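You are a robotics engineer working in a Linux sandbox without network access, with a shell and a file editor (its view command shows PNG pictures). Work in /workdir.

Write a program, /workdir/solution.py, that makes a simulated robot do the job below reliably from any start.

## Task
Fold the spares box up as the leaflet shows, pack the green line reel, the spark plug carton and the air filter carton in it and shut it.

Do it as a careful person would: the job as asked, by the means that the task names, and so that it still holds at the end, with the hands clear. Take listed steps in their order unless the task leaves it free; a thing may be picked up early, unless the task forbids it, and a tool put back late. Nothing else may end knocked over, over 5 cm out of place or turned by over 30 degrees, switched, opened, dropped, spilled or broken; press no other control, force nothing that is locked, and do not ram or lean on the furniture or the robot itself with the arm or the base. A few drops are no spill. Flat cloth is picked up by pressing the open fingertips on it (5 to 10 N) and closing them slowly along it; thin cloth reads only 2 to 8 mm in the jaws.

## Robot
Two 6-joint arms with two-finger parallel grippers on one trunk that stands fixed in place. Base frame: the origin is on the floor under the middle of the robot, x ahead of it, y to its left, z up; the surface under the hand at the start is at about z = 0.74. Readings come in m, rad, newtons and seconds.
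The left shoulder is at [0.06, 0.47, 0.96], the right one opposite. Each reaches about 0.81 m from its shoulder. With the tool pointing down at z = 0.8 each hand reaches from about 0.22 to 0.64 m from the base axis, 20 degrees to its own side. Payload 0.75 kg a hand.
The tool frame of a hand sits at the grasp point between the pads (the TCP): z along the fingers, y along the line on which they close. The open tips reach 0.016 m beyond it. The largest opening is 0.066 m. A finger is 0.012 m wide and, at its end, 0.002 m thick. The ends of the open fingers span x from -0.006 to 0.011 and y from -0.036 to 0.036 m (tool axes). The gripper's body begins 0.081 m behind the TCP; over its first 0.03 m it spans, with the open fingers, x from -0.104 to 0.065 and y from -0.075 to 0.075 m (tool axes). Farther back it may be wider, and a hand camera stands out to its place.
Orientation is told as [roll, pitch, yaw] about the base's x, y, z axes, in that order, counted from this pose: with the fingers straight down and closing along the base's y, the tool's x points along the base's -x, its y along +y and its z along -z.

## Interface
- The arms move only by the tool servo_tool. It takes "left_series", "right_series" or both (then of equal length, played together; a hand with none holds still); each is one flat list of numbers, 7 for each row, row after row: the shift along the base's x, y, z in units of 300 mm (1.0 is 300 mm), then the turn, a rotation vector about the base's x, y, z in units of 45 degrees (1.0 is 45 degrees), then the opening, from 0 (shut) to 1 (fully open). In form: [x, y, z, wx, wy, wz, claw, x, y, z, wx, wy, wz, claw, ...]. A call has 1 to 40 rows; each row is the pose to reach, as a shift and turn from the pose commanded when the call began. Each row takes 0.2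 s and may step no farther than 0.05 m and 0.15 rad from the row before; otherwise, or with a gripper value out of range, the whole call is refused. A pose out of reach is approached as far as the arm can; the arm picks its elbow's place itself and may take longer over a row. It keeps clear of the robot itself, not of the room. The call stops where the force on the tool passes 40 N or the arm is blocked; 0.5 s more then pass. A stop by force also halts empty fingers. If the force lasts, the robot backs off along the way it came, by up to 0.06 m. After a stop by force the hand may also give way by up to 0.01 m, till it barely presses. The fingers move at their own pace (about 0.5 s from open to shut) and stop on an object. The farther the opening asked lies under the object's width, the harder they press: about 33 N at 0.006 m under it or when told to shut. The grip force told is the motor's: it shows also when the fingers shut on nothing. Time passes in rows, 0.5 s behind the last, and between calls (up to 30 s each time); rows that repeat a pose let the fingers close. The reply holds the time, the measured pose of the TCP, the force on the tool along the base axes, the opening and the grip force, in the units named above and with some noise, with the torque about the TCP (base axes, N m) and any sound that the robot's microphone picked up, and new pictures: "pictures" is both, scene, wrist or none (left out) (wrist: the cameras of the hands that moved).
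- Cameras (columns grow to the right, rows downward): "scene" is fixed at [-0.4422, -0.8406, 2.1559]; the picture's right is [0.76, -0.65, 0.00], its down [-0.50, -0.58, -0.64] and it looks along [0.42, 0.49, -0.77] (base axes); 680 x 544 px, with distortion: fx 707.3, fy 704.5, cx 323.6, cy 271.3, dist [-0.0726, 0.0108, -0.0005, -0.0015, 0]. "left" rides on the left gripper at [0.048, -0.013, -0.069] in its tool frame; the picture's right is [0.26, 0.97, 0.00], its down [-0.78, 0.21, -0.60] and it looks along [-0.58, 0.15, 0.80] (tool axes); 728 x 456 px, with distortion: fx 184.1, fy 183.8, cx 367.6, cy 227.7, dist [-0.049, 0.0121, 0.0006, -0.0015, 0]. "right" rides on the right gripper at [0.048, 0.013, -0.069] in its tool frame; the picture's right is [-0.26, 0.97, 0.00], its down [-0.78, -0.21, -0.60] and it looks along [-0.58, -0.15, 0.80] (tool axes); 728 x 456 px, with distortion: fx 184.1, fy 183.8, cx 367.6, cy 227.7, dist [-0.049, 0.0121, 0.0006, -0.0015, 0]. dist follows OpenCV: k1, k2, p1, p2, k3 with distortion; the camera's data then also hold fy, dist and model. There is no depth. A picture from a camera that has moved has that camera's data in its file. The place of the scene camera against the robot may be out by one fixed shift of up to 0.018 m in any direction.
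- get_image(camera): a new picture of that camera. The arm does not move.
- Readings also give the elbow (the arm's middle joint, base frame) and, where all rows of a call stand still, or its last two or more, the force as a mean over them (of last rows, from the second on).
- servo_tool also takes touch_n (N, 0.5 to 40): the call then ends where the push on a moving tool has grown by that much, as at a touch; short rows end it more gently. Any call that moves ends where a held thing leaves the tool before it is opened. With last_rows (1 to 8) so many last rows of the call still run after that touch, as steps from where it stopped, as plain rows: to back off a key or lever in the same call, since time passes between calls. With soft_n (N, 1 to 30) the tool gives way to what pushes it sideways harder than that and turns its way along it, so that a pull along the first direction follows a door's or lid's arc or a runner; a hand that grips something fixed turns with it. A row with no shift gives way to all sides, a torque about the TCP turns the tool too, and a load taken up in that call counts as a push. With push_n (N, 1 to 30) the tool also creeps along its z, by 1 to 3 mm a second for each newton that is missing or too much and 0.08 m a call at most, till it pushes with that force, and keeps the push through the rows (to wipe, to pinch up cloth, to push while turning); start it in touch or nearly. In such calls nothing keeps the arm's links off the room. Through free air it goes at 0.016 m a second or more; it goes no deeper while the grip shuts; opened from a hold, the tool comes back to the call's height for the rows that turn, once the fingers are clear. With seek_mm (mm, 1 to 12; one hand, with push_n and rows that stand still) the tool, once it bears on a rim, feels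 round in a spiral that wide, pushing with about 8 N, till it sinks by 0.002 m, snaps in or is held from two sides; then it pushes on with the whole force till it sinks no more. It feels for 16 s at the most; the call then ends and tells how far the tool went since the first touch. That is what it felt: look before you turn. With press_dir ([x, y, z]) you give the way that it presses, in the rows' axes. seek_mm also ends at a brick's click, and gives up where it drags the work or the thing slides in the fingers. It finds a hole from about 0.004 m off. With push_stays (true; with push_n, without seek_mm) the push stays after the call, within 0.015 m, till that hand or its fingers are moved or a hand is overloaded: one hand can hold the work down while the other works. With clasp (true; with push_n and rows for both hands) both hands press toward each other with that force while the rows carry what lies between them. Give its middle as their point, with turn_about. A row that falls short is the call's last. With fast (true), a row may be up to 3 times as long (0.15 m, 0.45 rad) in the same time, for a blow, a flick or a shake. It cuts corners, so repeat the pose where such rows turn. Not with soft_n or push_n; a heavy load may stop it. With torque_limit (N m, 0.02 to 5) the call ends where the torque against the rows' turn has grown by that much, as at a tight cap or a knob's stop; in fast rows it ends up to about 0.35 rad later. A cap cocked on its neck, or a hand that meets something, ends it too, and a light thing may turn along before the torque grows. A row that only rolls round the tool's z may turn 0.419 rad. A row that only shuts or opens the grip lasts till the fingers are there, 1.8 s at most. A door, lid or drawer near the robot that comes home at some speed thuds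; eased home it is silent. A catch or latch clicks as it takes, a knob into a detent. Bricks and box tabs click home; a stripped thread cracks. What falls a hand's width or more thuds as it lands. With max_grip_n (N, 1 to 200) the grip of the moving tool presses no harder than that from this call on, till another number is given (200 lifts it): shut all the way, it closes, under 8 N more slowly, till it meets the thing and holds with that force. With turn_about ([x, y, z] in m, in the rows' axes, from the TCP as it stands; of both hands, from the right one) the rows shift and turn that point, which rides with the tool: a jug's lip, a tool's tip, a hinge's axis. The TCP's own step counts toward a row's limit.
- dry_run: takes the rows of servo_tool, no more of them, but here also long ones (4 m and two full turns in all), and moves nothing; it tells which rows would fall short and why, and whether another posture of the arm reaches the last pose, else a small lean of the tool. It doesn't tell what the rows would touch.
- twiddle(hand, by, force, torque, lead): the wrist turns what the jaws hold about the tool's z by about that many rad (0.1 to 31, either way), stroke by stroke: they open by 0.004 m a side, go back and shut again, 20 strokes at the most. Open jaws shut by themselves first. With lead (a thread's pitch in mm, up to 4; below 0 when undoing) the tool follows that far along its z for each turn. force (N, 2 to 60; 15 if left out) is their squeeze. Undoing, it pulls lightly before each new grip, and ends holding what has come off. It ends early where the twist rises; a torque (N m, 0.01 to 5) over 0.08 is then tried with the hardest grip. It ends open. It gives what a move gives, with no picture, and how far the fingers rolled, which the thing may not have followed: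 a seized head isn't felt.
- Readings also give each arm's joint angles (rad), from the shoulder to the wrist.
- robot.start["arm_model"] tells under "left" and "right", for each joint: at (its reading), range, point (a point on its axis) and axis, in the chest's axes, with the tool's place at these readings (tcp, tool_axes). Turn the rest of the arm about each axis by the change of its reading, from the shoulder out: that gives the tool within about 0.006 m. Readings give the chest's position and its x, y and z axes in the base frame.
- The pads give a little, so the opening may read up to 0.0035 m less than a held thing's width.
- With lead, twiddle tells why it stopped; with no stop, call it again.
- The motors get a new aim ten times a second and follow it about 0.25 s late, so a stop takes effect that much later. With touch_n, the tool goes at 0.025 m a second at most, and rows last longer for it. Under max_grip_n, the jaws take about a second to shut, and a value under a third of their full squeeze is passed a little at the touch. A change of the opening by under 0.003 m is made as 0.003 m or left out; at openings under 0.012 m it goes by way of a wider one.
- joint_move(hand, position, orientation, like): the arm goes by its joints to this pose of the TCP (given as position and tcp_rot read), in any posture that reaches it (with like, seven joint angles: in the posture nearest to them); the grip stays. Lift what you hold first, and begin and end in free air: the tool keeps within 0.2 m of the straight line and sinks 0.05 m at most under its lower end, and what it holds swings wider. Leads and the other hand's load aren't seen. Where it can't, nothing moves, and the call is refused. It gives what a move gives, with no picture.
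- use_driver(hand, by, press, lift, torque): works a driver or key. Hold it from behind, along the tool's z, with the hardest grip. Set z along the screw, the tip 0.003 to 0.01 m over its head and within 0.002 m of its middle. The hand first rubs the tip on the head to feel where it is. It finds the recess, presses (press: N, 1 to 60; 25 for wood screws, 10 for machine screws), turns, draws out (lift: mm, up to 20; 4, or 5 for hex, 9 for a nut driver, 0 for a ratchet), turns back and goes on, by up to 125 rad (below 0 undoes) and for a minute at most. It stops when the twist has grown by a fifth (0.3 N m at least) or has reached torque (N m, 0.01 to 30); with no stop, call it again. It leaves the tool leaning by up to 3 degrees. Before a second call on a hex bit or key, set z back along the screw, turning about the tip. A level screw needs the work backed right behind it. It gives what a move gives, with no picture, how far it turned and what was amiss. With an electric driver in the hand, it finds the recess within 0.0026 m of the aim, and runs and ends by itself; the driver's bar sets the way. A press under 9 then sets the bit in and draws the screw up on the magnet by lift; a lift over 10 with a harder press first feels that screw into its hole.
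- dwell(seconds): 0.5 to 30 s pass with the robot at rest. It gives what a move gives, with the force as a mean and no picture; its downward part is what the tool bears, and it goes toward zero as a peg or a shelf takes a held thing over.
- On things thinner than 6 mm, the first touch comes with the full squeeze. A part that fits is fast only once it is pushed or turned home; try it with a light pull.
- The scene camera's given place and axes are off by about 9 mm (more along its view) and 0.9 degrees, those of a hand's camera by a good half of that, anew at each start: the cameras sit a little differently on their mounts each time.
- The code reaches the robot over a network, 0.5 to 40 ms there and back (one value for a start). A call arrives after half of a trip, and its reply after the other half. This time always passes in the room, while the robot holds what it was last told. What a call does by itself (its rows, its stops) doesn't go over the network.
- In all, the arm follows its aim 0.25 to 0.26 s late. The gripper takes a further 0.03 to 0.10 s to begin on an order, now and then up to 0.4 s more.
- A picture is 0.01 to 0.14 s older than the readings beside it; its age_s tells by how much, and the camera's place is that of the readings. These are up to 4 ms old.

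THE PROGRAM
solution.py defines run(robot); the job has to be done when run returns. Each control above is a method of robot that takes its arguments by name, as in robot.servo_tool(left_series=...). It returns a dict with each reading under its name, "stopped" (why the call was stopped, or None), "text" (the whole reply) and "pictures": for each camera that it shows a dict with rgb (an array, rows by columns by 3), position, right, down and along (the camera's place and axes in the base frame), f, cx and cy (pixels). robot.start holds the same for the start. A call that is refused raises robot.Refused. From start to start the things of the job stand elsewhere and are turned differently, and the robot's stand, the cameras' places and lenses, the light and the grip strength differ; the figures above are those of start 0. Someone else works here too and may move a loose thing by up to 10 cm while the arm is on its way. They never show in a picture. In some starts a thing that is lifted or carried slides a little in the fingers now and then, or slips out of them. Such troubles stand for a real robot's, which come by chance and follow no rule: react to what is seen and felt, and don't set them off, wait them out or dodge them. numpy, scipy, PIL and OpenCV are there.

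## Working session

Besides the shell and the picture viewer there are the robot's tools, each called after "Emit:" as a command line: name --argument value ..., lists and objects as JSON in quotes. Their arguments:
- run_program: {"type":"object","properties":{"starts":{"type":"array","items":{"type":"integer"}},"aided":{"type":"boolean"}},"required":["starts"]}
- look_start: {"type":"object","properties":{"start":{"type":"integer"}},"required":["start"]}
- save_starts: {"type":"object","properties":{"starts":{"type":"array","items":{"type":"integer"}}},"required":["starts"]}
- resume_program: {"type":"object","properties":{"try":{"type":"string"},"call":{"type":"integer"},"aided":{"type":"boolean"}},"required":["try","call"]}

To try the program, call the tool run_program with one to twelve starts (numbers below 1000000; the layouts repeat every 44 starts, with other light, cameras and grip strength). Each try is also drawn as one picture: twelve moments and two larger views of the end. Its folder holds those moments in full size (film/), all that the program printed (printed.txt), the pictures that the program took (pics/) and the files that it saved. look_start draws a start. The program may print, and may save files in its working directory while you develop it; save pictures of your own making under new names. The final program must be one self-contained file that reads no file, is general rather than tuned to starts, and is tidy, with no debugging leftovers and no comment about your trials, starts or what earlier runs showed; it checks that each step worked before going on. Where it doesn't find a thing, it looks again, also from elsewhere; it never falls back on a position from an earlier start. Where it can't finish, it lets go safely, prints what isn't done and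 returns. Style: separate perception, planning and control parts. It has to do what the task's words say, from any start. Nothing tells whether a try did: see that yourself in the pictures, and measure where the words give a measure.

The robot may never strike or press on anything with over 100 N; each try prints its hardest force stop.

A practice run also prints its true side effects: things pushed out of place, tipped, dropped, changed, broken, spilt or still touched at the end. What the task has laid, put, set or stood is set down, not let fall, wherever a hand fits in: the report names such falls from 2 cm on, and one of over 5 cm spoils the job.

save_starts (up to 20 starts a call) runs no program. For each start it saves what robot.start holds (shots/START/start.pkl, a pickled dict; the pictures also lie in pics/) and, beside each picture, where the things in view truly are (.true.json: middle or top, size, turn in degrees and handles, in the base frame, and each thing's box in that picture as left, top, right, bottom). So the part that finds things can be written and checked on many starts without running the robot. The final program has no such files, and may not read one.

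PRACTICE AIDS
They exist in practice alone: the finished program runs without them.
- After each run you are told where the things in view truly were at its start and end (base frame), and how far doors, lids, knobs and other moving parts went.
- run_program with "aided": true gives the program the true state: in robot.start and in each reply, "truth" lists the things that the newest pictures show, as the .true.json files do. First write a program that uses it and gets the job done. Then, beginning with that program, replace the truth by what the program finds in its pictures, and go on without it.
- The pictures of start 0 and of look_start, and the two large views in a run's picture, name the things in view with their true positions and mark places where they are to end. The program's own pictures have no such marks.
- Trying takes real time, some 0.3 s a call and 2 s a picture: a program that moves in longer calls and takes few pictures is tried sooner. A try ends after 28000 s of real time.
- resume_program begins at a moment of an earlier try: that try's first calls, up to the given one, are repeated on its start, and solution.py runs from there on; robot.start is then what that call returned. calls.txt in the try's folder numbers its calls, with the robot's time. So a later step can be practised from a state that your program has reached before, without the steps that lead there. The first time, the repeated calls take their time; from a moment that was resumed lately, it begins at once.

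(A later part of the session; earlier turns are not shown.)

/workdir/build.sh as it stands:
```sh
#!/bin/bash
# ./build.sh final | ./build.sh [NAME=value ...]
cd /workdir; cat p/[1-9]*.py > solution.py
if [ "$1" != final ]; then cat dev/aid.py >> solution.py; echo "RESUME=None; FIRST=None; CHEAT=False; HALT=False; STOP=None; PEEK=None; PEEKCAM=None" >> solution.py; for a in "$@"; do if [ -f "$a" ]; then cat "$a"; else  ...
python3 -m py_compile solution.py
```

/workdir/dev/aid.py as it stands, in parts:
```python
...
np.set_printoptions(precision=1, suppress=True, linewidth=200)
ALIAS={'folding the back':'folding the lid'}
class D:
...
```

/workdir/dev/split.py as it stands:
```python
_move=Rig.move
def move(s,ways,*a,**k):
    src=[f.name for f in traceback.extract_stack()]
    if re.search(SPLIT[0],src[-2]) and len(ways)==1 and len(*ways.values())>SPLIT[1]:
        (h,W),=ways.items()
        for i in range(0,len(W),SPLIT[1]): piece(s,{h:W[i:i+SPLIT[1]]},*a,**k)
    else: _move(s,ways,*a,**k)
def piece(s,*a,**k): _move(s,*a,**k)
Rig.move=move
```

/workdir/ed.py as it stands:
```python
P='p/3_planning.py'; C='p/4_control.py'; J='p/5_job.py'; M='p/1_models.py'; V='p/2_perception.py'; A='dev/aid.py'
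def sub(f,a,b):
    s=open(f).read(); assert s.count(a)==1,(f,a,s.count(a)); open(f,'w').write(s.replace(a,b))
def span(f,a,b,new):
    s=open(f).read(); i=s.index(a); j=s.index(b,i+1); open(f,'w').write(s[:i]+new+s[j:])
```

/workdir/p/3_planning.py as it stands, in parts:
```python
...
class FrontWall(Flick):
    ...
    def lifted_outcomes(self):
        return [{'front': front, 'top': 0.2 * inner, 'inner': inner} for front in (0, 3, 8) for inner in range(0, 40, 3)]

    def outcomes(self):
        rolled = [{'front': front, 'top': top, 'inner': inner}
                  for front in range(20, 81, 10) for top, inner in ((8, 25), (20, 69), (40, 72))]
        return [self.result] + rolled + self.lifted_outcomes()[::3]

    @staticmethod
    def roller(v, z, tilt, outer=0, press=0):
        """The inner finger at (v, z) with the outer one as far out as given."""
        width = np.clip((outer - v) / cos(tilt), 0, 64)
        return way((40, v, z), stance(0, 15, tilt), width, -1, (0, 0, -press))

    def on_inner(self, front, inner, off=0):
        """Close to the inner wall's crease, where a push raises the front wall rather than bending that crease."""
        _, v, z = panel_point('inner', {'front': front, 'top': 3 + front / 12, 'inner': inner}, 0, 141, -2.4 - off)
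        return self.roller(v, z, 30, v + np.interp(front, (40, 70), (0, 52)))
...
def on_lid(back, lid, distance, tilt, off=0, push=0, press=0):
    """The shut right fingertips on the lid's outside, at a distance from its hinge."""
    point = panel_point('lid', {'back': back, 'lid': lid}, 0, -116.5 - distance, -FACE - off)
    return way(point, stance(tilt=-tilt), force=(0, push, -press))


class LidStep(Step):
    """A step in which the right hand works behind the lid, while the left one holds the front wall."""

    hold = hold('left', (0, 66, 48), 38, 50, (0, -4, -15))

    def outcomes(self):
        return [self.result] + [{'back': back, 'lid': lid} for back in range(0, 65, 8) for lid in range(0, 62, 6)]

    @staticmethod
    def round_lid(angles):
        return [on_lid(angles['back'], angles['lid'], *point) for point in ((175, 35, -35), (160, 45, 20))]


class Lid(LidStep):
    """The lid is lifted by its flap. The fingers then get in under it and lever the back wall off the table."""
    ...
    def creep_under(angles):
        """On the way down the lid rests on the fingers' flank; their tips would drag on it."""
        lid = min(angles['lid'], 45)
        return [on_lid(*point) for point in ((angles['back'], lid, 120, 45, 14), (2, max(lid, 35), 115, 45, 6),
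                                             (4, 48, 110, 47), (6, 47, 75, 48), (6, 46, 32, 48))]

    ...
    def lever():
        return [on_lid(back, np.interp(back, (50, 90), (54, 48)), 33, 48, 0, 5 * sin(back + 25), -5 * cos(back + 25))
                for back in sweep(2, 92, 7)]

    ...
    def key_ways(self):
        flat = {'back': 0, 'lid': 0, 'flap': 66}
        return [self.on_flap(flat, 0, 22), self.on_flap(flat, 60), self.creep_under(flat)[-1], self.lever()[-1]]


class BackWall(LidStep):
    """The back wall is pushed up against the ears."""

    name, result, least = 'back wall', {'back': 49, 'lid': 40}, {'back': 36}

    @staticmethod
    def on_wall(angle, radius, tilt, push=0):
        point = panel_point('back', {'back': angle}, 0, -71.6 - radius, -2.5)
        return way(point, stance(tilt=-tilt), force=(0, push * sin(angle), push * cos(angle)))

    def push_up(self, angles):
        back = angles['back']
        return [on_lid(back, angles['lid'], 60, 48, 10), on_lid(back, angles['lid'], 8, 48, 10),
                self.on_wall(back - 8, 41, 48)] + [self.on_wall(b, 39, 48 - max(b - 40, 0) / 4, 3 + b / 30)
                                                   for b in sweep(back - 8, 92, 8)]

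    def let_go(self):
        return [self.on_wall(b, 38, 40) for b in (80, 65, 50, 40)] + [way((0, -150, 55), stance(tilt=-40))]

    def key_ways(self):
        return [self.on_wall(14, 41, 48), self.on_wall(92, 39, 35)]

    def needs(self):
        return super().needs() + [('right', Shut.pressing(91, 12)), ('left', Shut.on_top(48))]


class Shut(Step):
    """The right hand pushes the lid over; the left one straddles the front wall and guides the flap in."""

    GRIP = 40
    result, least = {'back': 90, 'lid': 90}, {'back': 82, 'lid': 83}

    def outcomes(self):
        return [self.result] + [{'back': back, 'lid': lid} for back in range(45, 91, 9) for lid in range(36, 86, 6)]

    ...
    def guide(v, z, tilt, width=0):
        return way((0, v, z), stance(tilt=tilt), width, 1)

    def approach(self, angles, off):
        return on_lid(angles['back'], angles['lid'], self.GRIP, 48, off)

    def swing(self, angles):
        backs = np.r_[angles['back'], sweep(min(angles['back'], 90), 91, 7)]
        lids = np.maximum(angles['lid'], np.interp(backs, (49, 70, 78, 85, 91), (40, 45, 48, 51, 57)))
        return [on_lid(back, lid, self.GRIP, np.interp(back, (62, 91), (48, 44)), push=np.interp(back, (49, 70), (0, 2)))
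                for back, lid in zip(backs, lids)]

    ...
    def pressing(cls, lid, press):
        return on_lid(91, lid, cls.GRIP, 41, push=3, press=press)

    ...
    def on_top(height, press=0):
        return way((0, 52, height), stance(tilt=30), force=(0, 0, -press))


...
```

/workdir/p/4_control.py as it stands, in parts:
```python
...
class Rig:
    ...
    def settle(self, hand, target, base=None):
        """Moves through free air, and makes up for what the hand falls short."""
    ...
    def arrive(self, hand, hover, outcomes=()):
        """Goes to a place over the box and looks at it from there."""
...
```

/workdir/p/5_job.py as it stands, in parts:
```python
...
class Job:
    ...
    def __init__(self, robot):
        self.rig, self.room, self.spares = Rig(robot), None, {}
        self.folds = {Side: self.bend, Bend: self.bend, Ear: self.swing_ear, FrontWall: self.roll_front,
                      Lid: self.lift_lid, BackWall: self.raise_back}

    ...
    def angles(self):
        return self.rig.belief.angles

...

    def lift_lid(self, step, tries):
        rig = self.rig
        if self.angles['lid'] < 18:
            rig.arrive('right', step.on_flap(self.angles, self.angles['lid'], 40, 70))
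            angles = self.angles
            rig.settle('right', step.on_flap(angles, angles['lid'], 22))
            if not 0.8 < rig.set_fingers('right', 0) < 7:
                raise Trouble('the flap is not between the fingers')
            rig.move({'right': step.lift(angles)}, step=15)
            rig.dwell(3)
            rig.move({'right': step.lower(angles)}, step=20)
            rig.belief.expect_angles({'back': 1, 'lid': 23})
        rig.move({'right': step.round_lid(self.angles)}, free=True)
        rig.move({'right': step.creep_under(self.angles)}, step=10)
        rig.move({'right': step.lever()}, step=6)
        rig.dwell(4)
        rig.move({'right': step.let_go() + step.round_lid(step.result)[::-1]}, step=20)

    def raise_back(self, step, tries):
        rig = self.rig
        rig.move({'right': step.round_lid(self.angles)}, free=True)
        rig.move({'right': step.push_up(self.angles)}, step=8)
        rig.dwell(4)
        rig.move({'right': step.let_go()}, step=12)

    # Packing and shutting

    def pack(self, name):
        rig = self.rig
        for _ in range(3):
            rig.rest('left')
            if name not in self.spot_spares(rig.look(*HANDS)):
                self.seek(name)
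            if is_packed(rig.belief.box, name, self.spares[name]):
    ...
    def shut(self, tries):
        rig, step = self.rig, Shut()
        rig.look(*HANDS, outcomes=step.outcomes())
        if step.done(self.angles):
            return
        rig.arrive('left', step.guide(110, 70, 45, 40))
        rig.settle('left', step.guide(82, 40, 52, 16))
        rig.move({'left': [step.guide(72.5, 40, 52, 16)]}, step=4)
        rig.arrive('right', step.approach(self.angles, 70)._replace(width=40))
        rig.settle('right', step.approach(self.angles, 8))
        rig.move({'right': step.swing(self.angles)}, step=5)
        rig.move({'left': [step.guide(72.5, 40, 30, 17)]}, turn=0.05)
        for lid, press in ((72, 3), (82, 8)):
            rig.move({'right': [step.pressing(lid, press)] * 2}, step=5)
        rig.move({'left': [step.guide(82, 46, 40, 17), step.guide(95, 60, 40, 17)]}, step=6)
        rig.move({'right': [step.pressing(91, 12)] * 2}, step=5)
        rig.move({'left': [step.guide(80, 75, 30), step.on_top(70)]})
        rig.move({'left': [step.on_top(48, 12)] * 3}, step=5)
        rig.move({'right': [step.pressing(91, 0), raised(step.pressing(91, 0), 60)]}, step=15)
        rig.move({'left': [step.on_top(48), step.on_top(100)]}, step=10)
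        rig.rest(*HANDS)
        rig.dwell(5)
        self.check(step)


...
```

```bash
cd /workdir && cat runs/073_start8/dev.txt | cut -c1-150 | grep -v "arrive\|rest:\|settle\|press:" | tail -n +15
```

```text
 436  682.6 servo lift_lid:1803 r n13 w0.0 F[2. 1. 2.] tip[  -0. -273.   45.]  
 437  685.0 servo lift_lid:1804>piece:1984 r n9 w0.0 F[ 0. -2. -3.] tip[   3. -218.   64.]  back=0 lid=36
 438  687.1 servo lift_lid:1804>piece:1984 r n8 w0.0 F[-3. -3.  2.] tip[   2. -166.   64.]  back=9 lid=48
 439  688.6 servo lift_lid:1804>piece:1984 r n5 w0.0 F[-5. -8.  7.] tip[   3. -141.   31.]  back=-0 lid=60 flap=73
 440  690.1 servo lift_lid:1805>piece:1984 r n5 w0.0 F[ 1. -4. -4.] tip[   3. -127.   46.]  back=12 lid=58 flap=63
 441  691.4 servo lift_lid:1805>piece:1984 r n4 w0.0 F[ 1. -4. -3.] tip[   3. -115.   55.]  back=22 lid=66
 442  692.8 servo lift_lid:1805>piece:1984 r n4 w0.0 F[ 0. -3. -1.] tip[ -1. -98.  64.]  back=39
 443  694.1 servo lift_lid:1805>piece:1984 r n4 w0.0 F[-3. -5.  2.] tip[ -1. -82.  72.]  back=52
 444  695.4 servo lift_lid:1805>piece:1984 r n4 w0.0 F[ -5. -10.   6.] tip[ -1. -68.  74.]  NBE=105 back=65 FBE=104 lid=63
 445  696.7 servo lift_lid:1805>piece:1984 r n4 w0.0 F[-0. -3.  4.] tip[ -2. -49.  72.]  NBE=101 back=80 FBE=93 lid=61
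 446  697.6 servo lift_lid:1805>piece:1984 r n2 w0.0 F[-2. -4.  3.] tip[ -2. -42.  68.]  NBE=94 back=86 lid=64
 447  702.1 dwell lift_lid:1806>dwell:1371  
 448  703.5 servo lift_lid:1807>piece:1984 r n4 w0.0 F[ 4.  2. -2.] tip[  0. -90.  70.]  back=59 lid=40
 449  704.8 servo lift_lid:1807>piece:1984 r n4 w0.0 F[ 3.  2. -2.] tip[   0. -132.   96.]  back=44 lid=35
 450  707.1 servo lift_lid:1807>piece:1984 r n9 w0.0 F[-4. -4. -1.] tip[ -3. -76. 209.]  
 455  714.2 look lr (0.366, 0.043, 7.0, 0) err [ 0.9 -2.4  1.4] top 92/88 back 47/44 lid 32/35 FFE 86/90 NBE 98/93
 455  714.2 lid@413 65s 0.366 0.043 7 back=44 lid=35
 455  714.2 == packing the air filter carton 0
 458  716.4 look lr (0.366, 0.043, 7.0, 0) err [ 0.8 -2.2  1.3] top 93/88 NBE 98/93
 459  723.9 servo pack:1826>carry:1605 l n27 w65.9 F[ 1. -0.  2.] tip[ 61. 206.  89.]  
 461  724.9 servo pack:1826>carry:1605 l n2 w65.9 F[ 1. -0.  2.] tip[ 62. 206.  36.]  
 465  727.5 servo pack:1826>carry:1618>pick_up:1625 l n3 w65.9 F[1. 0. 1.] tip[ 63. 209.   5.]  
 466  730.4 servo y:1618>pick_up:1626>set_fingers:1433 l n6 w50.3 F[-2.  1.  3.] tip[ 62. 209.   4.]  
 467  739.1 servo pack:1826>carry:1619>put_down:1632 l n40 w50.2 F[-3.  4.  1.] tip[-18.  56.  68.]  
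 468  741.4 servo pack:1826>carry:1619>put_down:1632 l n8 w50.2 F[-2.  4.  0.] tip[-32.  22.  69.]  
 472  745.0 servo pack:1826>carry:1619>put_down:1636 l n5 w50.2 F[-0. -1.  2.] tip[-30.  21.  21.]  
 473  746.3 servo pack:1826>carry:1619>put_down:1637 l n4 w50.2 F[-1.  1.  5.] tip[-30.  21.   7.]  
 474  747.6 servo :1619>put_down:1640>set_fingers:1433 l n3 w60.0 F[-0.  0.  4.] tip[-30.  21.   6.]  
 475  749.4 servo pack:1826>carry:1619>put_down:1641 l n6 w60.2 F[ 0.  0. -2.] tip[-30.  21.  92.]  
 478  753.9 look lr (0.367, 0.044, 7.0, 0) err [-0.2 -2.8  1.3] top 93/88 NFE 86/90 NBE 99/93
 478  753.9 air filter car@455 39s 0.367 0.044 7 
 478  753.9 == packing the green line reel 0
 481  755.2 look lr (0.367, 0.044, 7.0, 0) err [-0.2 -2.7  1.3] top 93/88 NFE 86/90 NBE 99/93
 481  755.2 off [-0. -3.  1.] NBE 99/93
 482  759.6 servo pack:1826>carry:1605 l n5 w65.9 F[1. 1. 2.] tip[-25. 210.  92.]  
 484  760.6 servo pack:1826>carry:1605 l n2 w65.9 F[-0. -2.  1.] tip[-25. 211.  36.]  
 489  764.0 servo pack:1826>carry:1618>pick_up:1625 l n3 w65.9 F[ 2. -0.  1.] tip[-25. 210.   5.]  
 490  767.1 servo y:1618>pick_up:1626>set_fingers:1433 l n6 w47.1 F[-1.  0.  3.] tip[-27. 210.   4.]  
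 491  770.9 servo pack:1826>carry:1619>put_down:1632 l n16 w47.1 F[-4.  5.  0.] tip[-32. -26.  67.]  
 495  774.6 servo pack:1826>carry:1619>put_down:1636 l n5 w47.1 F[ 0. -1.  0.] tip[-31. -28.  22.]  
 496  776.0 servo pack:1826>carry:1619>put_down:1637 l n4 w47.1 F[ 0. -1.  3.] tip[-31. -29.   9.]  
 497  777.3 servo :1619>put_down:1640>set_fingers:1433 l n3 w58.1 F[-1.  0.  2.] tip[-31. -28.   8.]  
 498  779.0 servo pack:1826>carry:1619>put_down:1641 l n6 w58.1 F[ 0. -1. -3.] tip[-30. -28.  91.]  
 501  781.7 look lr (0.363, 0.048, 7.0, 0) err [ 3.4 -6.1  1.3] top 93/88 NFE 86/90
 501  781.7 green line ree@478 27s 0.363 0.048 7 
 501  781.7 == packing the spark plug carton 0
 504  783.0 look lr (0.363, 0.048, 7.0, 0) err [ 3.2 -5.6  1.3] top 93/88 NFE 86/90
 505  786.8 servo pack:1826>carry:1605 l n11 w64.2 F[ 0. -0.  1.] tip[ 53. 292.  92.]  
 507  787.8 servo pack:1826>carry:1605 l n2 w64.2 F[-1. -1.  1.] tip[ 57. 293.  36.]  
 512  791.7 servo pack:1826>carry:1618>pick_up:1625 l n3 w43.1 F[-0. -1.  2.] tip[ 55. 295.   5.]  
 513  795.0 servo y:1618>pick_up:1626>set_fingers:1433 l n6 w18.4 F[ 2. -1.  3.] tip[ 56. 295.   4.]  
 514  799.5 servo pack:1826>carry:1619>put_down:1632 l n20 w18.4 F[-3.  5. -0.] tip[35. -4. 67.]  
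 518  803.2 servo pack:1826>carry:1619>put_down:1636 l n5 w18.4 F[0. 0. 1.] tip[35. -6. 20.]  
 519  804.5 servo pack:1826>carry:1619>put_down:1637 l n4 w18.4 F[0. 0. 3.] tip[35. -6.  7.]  
 520  805.6 servo :1619>put_down:1640>set_fingers:1433 l n3 w28.5 F[ 0. -0.  2.] tip[35. -6.  5.]  
 521  807.3 servo pack:1826>carry:1619>put_down:1641 l n6 w28.5 F[ 0.  0. -1.] tip[36. -4. 89.]  
 524  811.9 look lr (0.363, 0.048, 7.0, 0) err [ 3.  -5.3  1.3] top 93/88 NFE 86/90
 524  811.9 spark plug car@501 30s 0.363 0.048 7 
 524  811.9 == shutting the box 0
 524  811.9 END t=811 pics=22
```

```bash
cd /workdir; python3 - <<'EOF'
from ed import *
span(P,"class BackWall(LidStep):","class Shut(Step):","")
span(P,"class LidStep(Step):","    @staticmethod\n    def on_flap",'''class BackWall(Step):
    """The lid is lifted by its flap. The fingers then get in under it and lever the back wall up."""

    hold = hold('left', (0, 66, 48), 38, 50, (0, -4, -15))
    result, least = {'back': 44, 'lid': 35}, {'back': 30}

    def outcomes(self):
        return [self.result] + [{'back': back, 'lid': lid} for back in range(0, 65, 8) for lid in range(0, 62, 6)]

    @staticmethod
    def round_lid(angles):
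        return [on_lid(angles['back'], angles['lid'], *point) for point in ((175, 35, -35), (160, 45, 20))]

''')
sub(P,"(6, 46, 32, 48))]","(6, 46, 35, 48))]")
sub(P,"(54, 48)), 33, 48,","(54, 48)), 35, 48,")
sub(P,"self.lever()[-1]]\n","""self.lever()[-1]]

    def needs(self):
        return super().needs() + [('right', Shut.pressing(91, 12)), ('left', Shut.on_top(48))]
""")
sub(P,"    Lid(),\n","    BackWall(),\n")
span(J,"    def raise_back(self","    # Packing and","")
sub(J,"def lift_lid(","def raise_back(")
sub(J,"Lid: self.lift_lid, ","")
sub(A,"{'folding the back':'folding the lid'}","{}")
EOF
./build.sh CHEAT=True HALT=True "RESUME='073_start8'" dev/split.py "SPLIT=('shut',2)" "PEEK='shut:\d+(>piece:\d+)?$'" "PEEKCAM=['scene']"
```

```text
solution.py:1951: SyntaxWarning: invalid escape sequence '\d'
  PEEK='shut:\d+(>piece:\d+)?$'
```

Emit:
resume_program --try "073_start8" --call 524 --aided true

```text
start 8: the program ran to its end; ended at 863 s after 45 calls; force stops 0; side effects: none; picture: runs/074_start8/film.png
truly, at the start (base frame, m): spares box middle [0.425, -0.163, 0.741], turned -169.0 degrees; green line reel middle [0.348, 0.196, 0.749], turned -109.0 degrees; spares box inside top [0.425, -0.165, 0.743], turned -169.0 degrees; spark plug carton middle [0.446, 0.175, 0.749], turned -116.0 degrees; air filter carton middle [0.539, 0.202, 0.748], turned -74.0 degrees; spares box inner wall middle [0.397, -0.02, 0.741], turned to 0.0 degrees (shut 90.0, open 0.0); spares box right side middle [0.323, -0.183, 0.741], turned to 0.0 degrees (shut 90.0, open 0.0); spares box right front ear middle [0.304, -0.088, 0.741], turned to -0.0 degrees (shut 90.0, open 0.0); spares box wall top middle [0.402, -0.045, 0.741],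 turned to -0.0 degrees (shut 90.0, open 0.0); spares box front wall middle [0.407, -0.071, 0.741], turned to -0.0 degrees (shut 90.0, open 0.0); spares box right back ear middle [0.341, -0.275, 0.741], turned to 0.0 degrees (shut 90.0, open 0.0); spares box left front ear middle [0.509, -0.048, 0.741], turned to -0.0 degrees (shut 90.0, open 0.0); spares box back wall middle [0.443, -0.256, 0.741], turned to -0.0 degrees (shut 90.0, open 0.0); spares box left side middle [0.527, -0.143, 0.741], turned to 0.0 degrees (shut 90.0, open 0.0); spares box right lid wing middle [0.369, -0.364, 0.741], turned to 0.0 degrees (shut 90.0, open 0.0); spares box left back ear middle [0.545, -0.235, 0.741], turned to 0.0 degrees (shut 90.0, open 0.0)
truly, at the end (base frame, m): spares box middle [0.366, 0.056, 0.741], turned -174.0 degrees; green line reel middle [0.344, 0.021, 0.752], turned -90.0 degrees; spares box inside top [0.367, 0.054, 0.743], turned -174.0 degrees; spark plug carton middle [0.406, 0.052, 0.752], turned -84.0 degrees; air filter carton middle [0.335, 0.074, 0.751], turned -175.0 degrees; spares box wall top middle [0.359, 0.124, 0.787], turned to 87.3 degrees (shut 90.0, open 0.0); spares box lid middle [0.375, -0.025, 0.841], turned to 54.0 degrees (shut 90.0, open 0.0); spares box lid flap middle [0.373, -0.002, 0.922], turned to -0.8 degrees (shut 90.0, open 0.0); spares box front wall middle [0.359, 0.127, 0.764], turned to 89.4 degrees (shut 90.0, open 0.0); spares box inner wall middle [0.359, 0.12, 0.765], turned to 91.8 degrees (shut 90.0, open 0.0); spares box right lid wing middle [0.3, -0.016, 0.839], turned to 100.7 degrees (shut 90.0, open 0.0); spares box back wall middle [0.375, -0.029, 0.759], turned to 52.1 degrees (shut 90.0, open 0.0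); spares box right back ear middle [0.318, -0.018, 0.763], turned to 89.1 degrees (shut 90.0, open 0.0); spares box left side middle [0.447, 0.064, 0.764], turned to 91.6 degrees (shut 90.0, open 0.0); spares box left back ear middle [0.429, -0.006, 0.763], turned to 89.3 degrees (shut 90.0, open 0.0); spares box right side middle [0.286, 0.047, 0.764], turned to 91.2 degrees (shut 90.0, open 0.0)
truly, parts that move: spares box inner wall turns from 90 (shut) to 0 (open) degrees: 0 at the start, 0 to 91.8 on the way, 91.8 at the end; spares box right side turns from 90 (shut) to 0 (open) degrees: 0 at the start, 0 to 91.2 on the way, 91.2 at the end; spares box right front ear turns from 90 (shut) to 0 (open) degrees: -0 at the start, -0 to 90 on the way, 89.6 at the end; spares box wall top turns from 90 (shut) to 0 (open) degrees: -0 at the start, -0 to 87.6 on the way, 87.3 at the end; spares box front wall turns from 90 (shut) to 0 (open) degrees: -0 at the start, -0 to 90.5 on the way, 89.4 at the end; spares box right back ear turns from 90 (shut) to 0 (open) degrees: 0 at the start, 0 to 105.1 on the way, 89.1 at the end; spares box left front ear turns from 90 (shut) to 0 (open) degrees: -0 at the start, -0 to -0 on the way, -0 at the end; spares box back wall turns from 90 (shut) to 0 (open) degrees: -0 at the start, -0.6 to 90.8 on the way, 52.1 at the end
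solution.py:1951: SyntaxWarning: invalid escape sequence '\d'
  PEEK='shut:\d+(>piece:\d+)?$'
resumed ('shutting the box', 0) 811.9 811.9
534 LOST (0.364, 0.045, 7.0, 0) [0.4 0.  0.1] top 93/88
569 off [ 1. -3.  1.] lid 39/54 flap 63/-1 back 57/52
569 TROUBLE shutting the box 0 the back sprang back check:1692
569 shutting the b@524 51s 0.366 0.056 6 NBE=89 back=52 FBE=89 lid=54 flap=-1
569 END t=863 pics=21
```

```bash
cd /workdir && cat runs/074_start8/dev.txt | cut -c1-150 | grep -v "settle\|press:"
```

```text
 524  811.9 == shutting the box 0
 526  811.9 look lr (0.363, 0.048, 7.0, 0) err [-0.1 -1.1  0.7] top 93/88 back 45/44 lid 34/34 NFE 86/90
 527  816.0 servo shut:1800>arrive:1453 l n10 w39.5 F[ 1. -1.  1.] tip[ 2. 96. 85.]  
 528  816.0 look l (0.363, 0.048, 7.0, 0) err [ 0.4 -2.1  0.6] top 93/88 NFE 86/90
 531  819.6 servo shut:1802 l n3 w15.6 F[-2.  3.  2.] tip[ 2. 67. 46.]  
 532  819.6    peek (0.364, 0.045, 7.0, 0) 
 533  822.9 servo shut:1803>arrive:1453 r n11 w39.5 F[ 1. -1.  2.] tip[   1. -182.   57.]  
 534  822.9 LOST (0.364, 0.045, 7.0, 0) [0.4 0.  0.1] top 93/88
 534  822.9 look r (0.364, 0.045, 7.0, 0) err [0.2 0.2 0. ] 
 537  827.8 servo shut:1805>piece:1948 r n5 w0.0 F[-4. -4.  1.] tip[  -0. -103.   73.]  back=52
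 538  827.8    peek (0.364, 0.044, 7.0, 0) 
 539  829.5 servo shut:1805>piece:1948 r n6 w0.0 F[-3. -3.  2.] tip[ -0. -80.  78.]  back=66 lid=40
 540  829.5    peek (0.364, 0.044, 7.0, 0) 
 541  831.2 servo shut:1805>piece:1948 r n6 w0.0 F[-3. -4.  2.] tip[ -1. -59.  77.]  back=81 lid=44
 542  831.2    peek (0.364, 0.044, 7.0, 0) 
 543  833.0 servo shut:1805>piece:1948 r n6 w0.0 F[-4. -5.  2.] tip[ -0. -39.  67.]  back=91 lid=58
 544  833.0    peek (0.365, 0.044, 7.0, 0) 
 545  838.1 servo shut:1806 l n23 w17.5 F[ 2.  1. -4.] tip[ 3. 71. 39.]  lid=56 flap=84
 546  838.1    peek (0.365, 0.048, 7.0, 0) 
 547  839.5 servo shut:1808 r n4 w0.0 F[-4. -8. 12.] tip[  3. -31.  68.]  lid=58 flap=96
 548  839.5    peek (0.366, 0.051, 7.0, 0) 
 549  841.3 servo shut:1808 r n4 w0.0 F[ -6. -12.  21.] tip[  2. -29.  65.]  NBE=95 FBE=95 lid=63 flap=102
 550  841.3    peek (0.366, 0.052, 7.0, 0) 
 551  843.9 servo shut:1809 l n10 w16.1 F[ 2.  0. -8.] tip[ 0. 95. 57.]  NBE=94 FBE=93 lid=70 flap=62
 552  843.9    peek (0.366, 0.052, 7.0, 0) 
 553  845.2 servo shut:1810 r n4 w0.0 F[-1. -8. 24.] tip[  3. -28.  60.]  lid=71 flap=58
 554  845.2    peek (0.367, 0.052, 7.0, 0) 
 555  847.2 servo shut:1811 l n7 w0.0 F[-3.  3.  1.] tip[-1. 53. 69.]  lid=86 flap=33
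 556  847.2    peek (0.366, 0.05, 7.0, 0) 
 557  849.5 servo shut:1812>piece:1948 l n9 w0.0 F[-1.  0. 14.] tip[-4. 54. 45.]  back=89 lid=92 flap=-45
 558  849.5    peek (0.366, 0.05, 7.0, 0) 
 559  850.2 servo shut:1812>piece:1948 l n1 w0.0 F[-1.  1. 13.] tip[-4. 54. 45.]  
 560  850.2    peek (0.366, 0.05, 7.0, 0) 
 561  852.0 servo shut:1813 r n6 w0.0 F[-1. -0. -2.] tip[ -2. -32.  99.]  back=88 lid=93
 562  852.0    peek (0.366, 0.05, 7.0, 0) 
 563  854.1 servo shut:1814 l n8 w0.0 F[ 0. -0. -2.] tip[-4. 52. 97.]  NBE=89 back=85 FBE=90 lid=74 flap=-6
 564  854.1    peek (0.368, 0.049, 7.0, 0) 
 565  855.7 servo shut:1815>rest:1447 l n5 w65.9 F[ 0. -0. -2.] tip[ 10. 171. 167.]  back=70 lid=60 flap=-1
 566  857.6 servo shut:1815>rest:1447 r n7 w65.9 F[ 3.  3. -0.] tip[ -38. -217.  168.]  back=52 lid=54
 567  863.1 dwell shut:1816>dwell:1343  
 569  863.1 look lr (0.366, 0.056, 6.0, 0) err [ 1.3 -3.   1.2] back 57/52 lid 39/54 flap 63/-1 FBE 92/89 NBE 93/89
 569  863.1 off [ 1. -3.  1.] lid 39/54 flap 63/-1 back 57/52
 569  863.1 TROUBLE shutting the box 0 the back sprang back check:1692
 569  863.1 shutting the b@524 51s 0.366 0.056 6 NBE=89 back=52 FBE=89 lid=54 flap=-1
 569  863.1 END t=863 pics=21
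```

```bash
cd /workdir && python3 - <<'EOF'
from ed import *
sub(P,"(40, 45, 48, 51, 57)))","(40, 45, 48, 53, 61)))")
span(J,"        rig.arrive('right', step.approach(self.angles, 70)","        rig.move({'left': [step.guide(82, 46","""        rig.move({'right': [step.approach(self.angles, 70)]}, free=True)
        rig.settle('right', step.approach(self.angles, 8))
        rig.move({'right': step.swing(self.angles)}, step=5)
        rig.move({'left': [step.guide(72.5, 40, 30, 17)]}, turn=0.08)
        for tilt, lid, press in ((18, 63, 1), (18, 69, 3), (24, 75, 4), (30, 82, 8)):
            rig.move({'left': [step.guide(72.5, 40, tilt, 15 + tilt / 15)], 'right': [step.pressing(lid, press)] * 3},
                     step=3, turn=0.05)
""")
EOF
./build.sh CHEAT=True HALT=True "RESUME='073_start8'" "PEEK=r'shut:\d+(>piece:\d+)?$'" "PEEKCAM=['scene','left']"
```

```text
(no output)
```

Emit:
resume_program --try "073_start8" --call 524 --aided true

```text
start 8: the program ran to its end; ended at 864 s after 56 calls; force stops 0; side effects: none; picture: runs/075_start8/film.png
truly, at the start (base frame, m): spares box middle [0.425, -0.163, 0.741], turned -169.0 degrees; green line reel middle [0.348, 0.196, 0.749], turned -109.0 degrees; spares box inside top [0.425, -0.165, 0.743], turned -169.0 degrees; spark plug carton middle [0.446, 0.175, 0.749], turned -116.0 degrees; air filter carton middle [0.539, 0.202, 0.748], turned -74.0 degrees; spares box inner wall middle [0.397, -0.02, 0.741], turned to 0.0 degrees (shut 90.0, open 0.0); spares box right side middle [0.323, -0.183, 0.741], turned to 0.0 degrees (shut 90.0, open 0.0); spares box right front ear middle [0.304, -0.088, 0.741], turned to -0.0 degrees (shut 90.0, open 0.0); spares box wall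 top middle [0.402, -0.045, 0.741], turned to -0.0 degrees (shut 90.0, open 0.0); spares box front wall middle [0.407, -0.071, 0.741], turned to -0.0 degrees (shut 90.0, open 0.0); spares box right back ear middle [0.341, -0.275, 0.741], turned to 0.0 degrees (shut 90.0, open 0.0); spares box left front ear middle [0.509, -0.048, 0.741], turned to -0.0 degrees (shut 90.0, open 0.0); spares box back wall middle [0.443, -0.256, 0.741], turned to -0.0 degrees (shut 90.0, open 0.0); spares box left side middle [0.527, -0.143, 0.741], turned to 0.0 degrees (shut 90.0, open 0.0); spares box right lid wing middle [0.369, -0.364, 0.741], turned to 0.0 degrees (shut 90.0, open 0.0); spares box left back ear middle [0.545, -0.235, 0.741], turned to 0.0 degrees (shut 90.0, open 0.0)
truly, at the end (base frame, m): spares box middle [0.362, 0.048, 0.741], turned -173.0 degrees; spares box inside top [0.363, 0.047, 0.743], turned -173.0 degrees; spares box wall top middle [0.354, 0.117, 0.787], turned to 87.3 degrees (shut 90.0, open 0.0); spares box front wall middle [0.354, 0.12, 0.764], turned to 89.4 degrees (shut 90.0, open 0.0); spares box inner wall middle [0.354, 0.113, 0.765], turned to 91.8 degrees (shut 90.0, open 0.0); spares box lid flap middle [0.355, 0.108, 0.762], turned to 84.3 degrees (shut 90.0, open 0.0); spares box right front ear middle [0.302, 0.11, 0.763], turned to 89.6 degrees (shut 90.0, open 0.0); spares box back wall middle [0.371, -0.024, 0.764], turned to 87.5 degrees (shut 90.0, open 0.0); spares box lid middle [0.363, 0.042, 0.783], turned to 95.3 degrees (shut 90.0, open 0.0); spares box left side middle [0.443, 0.058, 0.764], turned to 91.6 degrees (shut 90.0, open 0.0); spares box right lid wing middle [0.29, 0.034, 0.766], turned to 100.7 degrees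 (shut 90.0, open 0.0); spares box right side middle [0.282, 0.039, 0.764], turned to 91.2 degrees (shut 90.0, open 0.0); spares box leaflet middle [0.737, -0.16, 0.873], turned -86.0 degrees
truly, parts that move: spares box inner wall turns from 90 (shut) to 0 (open) degrees: 0 at the start, 0 to 91.8 on the way, 91.8 at the end; spares box right side turns from 90 (shut) to 0 (open) degrees: 0 at the start, 0 to 91.2 on the way, 91.2 at the end; spares box right front ear turns from 90 (shut) to 0 (open) degrees: -0 at the start, -0 to 89.6 on the way, 89.6 at the end; spares box wall top turns from 90 (shut) to 0 (open) degrees: -0 at the start, -0 to 87.5 on the way, 87.3 at the end; spares box front wall turns from 90 (shut) to 0 (open) degrees: -0 at the start, -0 to 89.4 on the way, 89.4 at the end; spares box right back ear turns from 90 (shut) to 0 (open) degrees: 0 at the start, 0 to 93.1 on the way, 93.1 at the end; spares box left front ear turns from 90 (shut) to 0 (open) degrees: -0 at the start, -0 to -0 on the way, -0 at the end; spares box back wall turns from 90 (shut) to 0 (open) degrees: -0 at the start, -0 to 90.7 on the way, 87.5 at the end
resumed ('shutting the box', 0) 811.9 811.9
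580 off [-0.  1.  1.] top 95/87 lid 89/95 flap 61/84
580 shutting the b@524 52s 0.362 0.048 7 back=88 lid=95 flap=84
580 END t=863 pics=33
```

```bash
cd /workdir && cat runs/075_start8/dev.txt | cut -c1-170 | grep -v "settle\|press:"
```

```text
 524  811.9 == shutting the box 0
 526  811.9 look lr (0.363, 0.048, 7.0, 0) err [-0.  -0.8  0.6] top 93/88 back 44/44 lid 34/34 NFE 85/90
 527  816.1 servo shut:1800>arrive:1453 l n10 w39.5 F[2. 1. 2.] tip[ 2. 95. 86.]  
 528  816.1 look l (0.363, 0.048, 7.0, 0) err [ 0.3 -1.8  0.6] top 93/88 NFE 85/90
 532  820.4 servo shut:1802 l n3 w15.6 F[-3.  2.  1.] tip[ 3. 68. 47.]  
 534  820.4    peek (0.364, 0.047, 7.0, 0) 
 535  823.2 servo shut:1803 r n11 w0.0 F[2. 0. 2.] tip[   0. -182.   56.]  
 537  823.2    peek (0.364, 0.046, 7.0, 0) 
 540  830.2 servo shut:1805 r n23 w0.0 F[-4. -7.  4.] tip[ -0. -37.  66.]  back=91 lid=63
 542  830.2    peek (0.364, 0.046, 7.0, 0) 
 543  834.1 servo shut:1806 l n14 w17.5 F[ 4.  2. -4.] tip[ 3. 70. 40.]  lid=59 flap=91
 545  834.1    peek (0.365, 0.049, 7.0, 0) 
 546  837.1 servo shut:1808 l n12 w17.5 F[-2.  6.  1.] tip[ 2. 70. 39.] r n12 w0.0 F[-2. -6.  5.] tip[  1. -34.  67.]  lid=60 flap=106
 548  837.1    peek (0.365, 0.049, 7.0, 0) 
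 549  838.7 servo shut:1808 l n5 w17.5 F[-2.  6. -1.] tip[ 2. 71. 38.] r n5 w0.0 F[-2. -6.  8.] tip[  1. -32.  65.]  lid=65 flap=108
 551  838.7    peek (0.365, 0.05, 7.0, 0) 
 552  840.2 servo shut:1808 l n5 w17.5 F[ 3. -0. -5.] tip[-0. 71. 37.] r n5 w0.0 F[-2. -6. 10.] tip[  2. -30.  62.]  lid=70 flap=105
 554  840.2    peek (0.365, 0.05, 7.0, 0) 
 555  842.2 servo shut:1808 l n7 w17.3 F[ 3. -2. -5.] tip[-1. 71. 37.] r n7 w0.0 F[ 2. -2. 12.] tip[  1. -30.  54.]  back=89 lid=83 flap=104
 557  842.2    peek (0.365, 0.05, 7.0, 0) 
 558  844.8 servo shut:1810 l n10 w18.1 F[ 2. -2. -2.] tip[-2. 88. 64.]  back=88 lid=95 flap=84
 560  844.8    peek (0.362, 0.049, 7.0, 0) 
 561  846.2 servo shut:1811 r n4 w0.0 F[ 0. -2. 16.] tip[ -2. -30.  47.]  back=89 lid=94 flap=86
 563  846.2    peek (0.362, 0.049, 7.0, 0) 
 564  848.1 servo shut:1812 l n7 w0.0 F[-3.  2.  1.] tip[-2. 53. 69.]  
 566  848.1    peek (0.362, 0.049, 7.0, 0) 
 567  850.7 servo shut:1813 l n10 w0.0 F[-4.  3. 12.] tip[-7. 58. 40.]  flap=85
 569  850.7    peek (0.362, 0.049, 7.0, 0) 
 570  852.5 servo shut:1814 r n6 w0.0 F[-0.  1. -4.] tip[ -2. -33.  99.]  back=88
 572  852.5    peek (0.362, 0.049, 7.0, 0) 
 573  854.7 servo shut:1815 l n8 w0.0 F[ 1. -1. -2.] tip[-3. 50. 99.]  
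 575  854.7    peek (0.362, 0.048, 7.0, 0) 
 576  856.2 servo shut:1816>rest:1447 l n5 w65.9 F[ 0. -0. -2.] tip[ 12. 170. 167.]  
 577  858.4 servo shut:1816>rest:1447 r n7 w65.7 F[ 3.  2. -1.] tip[ -42. -220.  168.]  
 578  863.9 dwell shut:1817>dwell:1343  
 580  863.9 look lr (0.362, 0.048, 7.0, 0) err [-0.5  0.5  1. ] top 95/87 back 89/88 lid 89/95 flap 61/84 NFE 85/90
 580  863.9 off [-0.  1.  1.] top 95/87 lid 89/95 flap 61/84
 580  863.9 shutting the b@524 52s 0.362 0.048 7 back=88 lid=95 flap=84
 580  863.9 END t=863 pics=33
```

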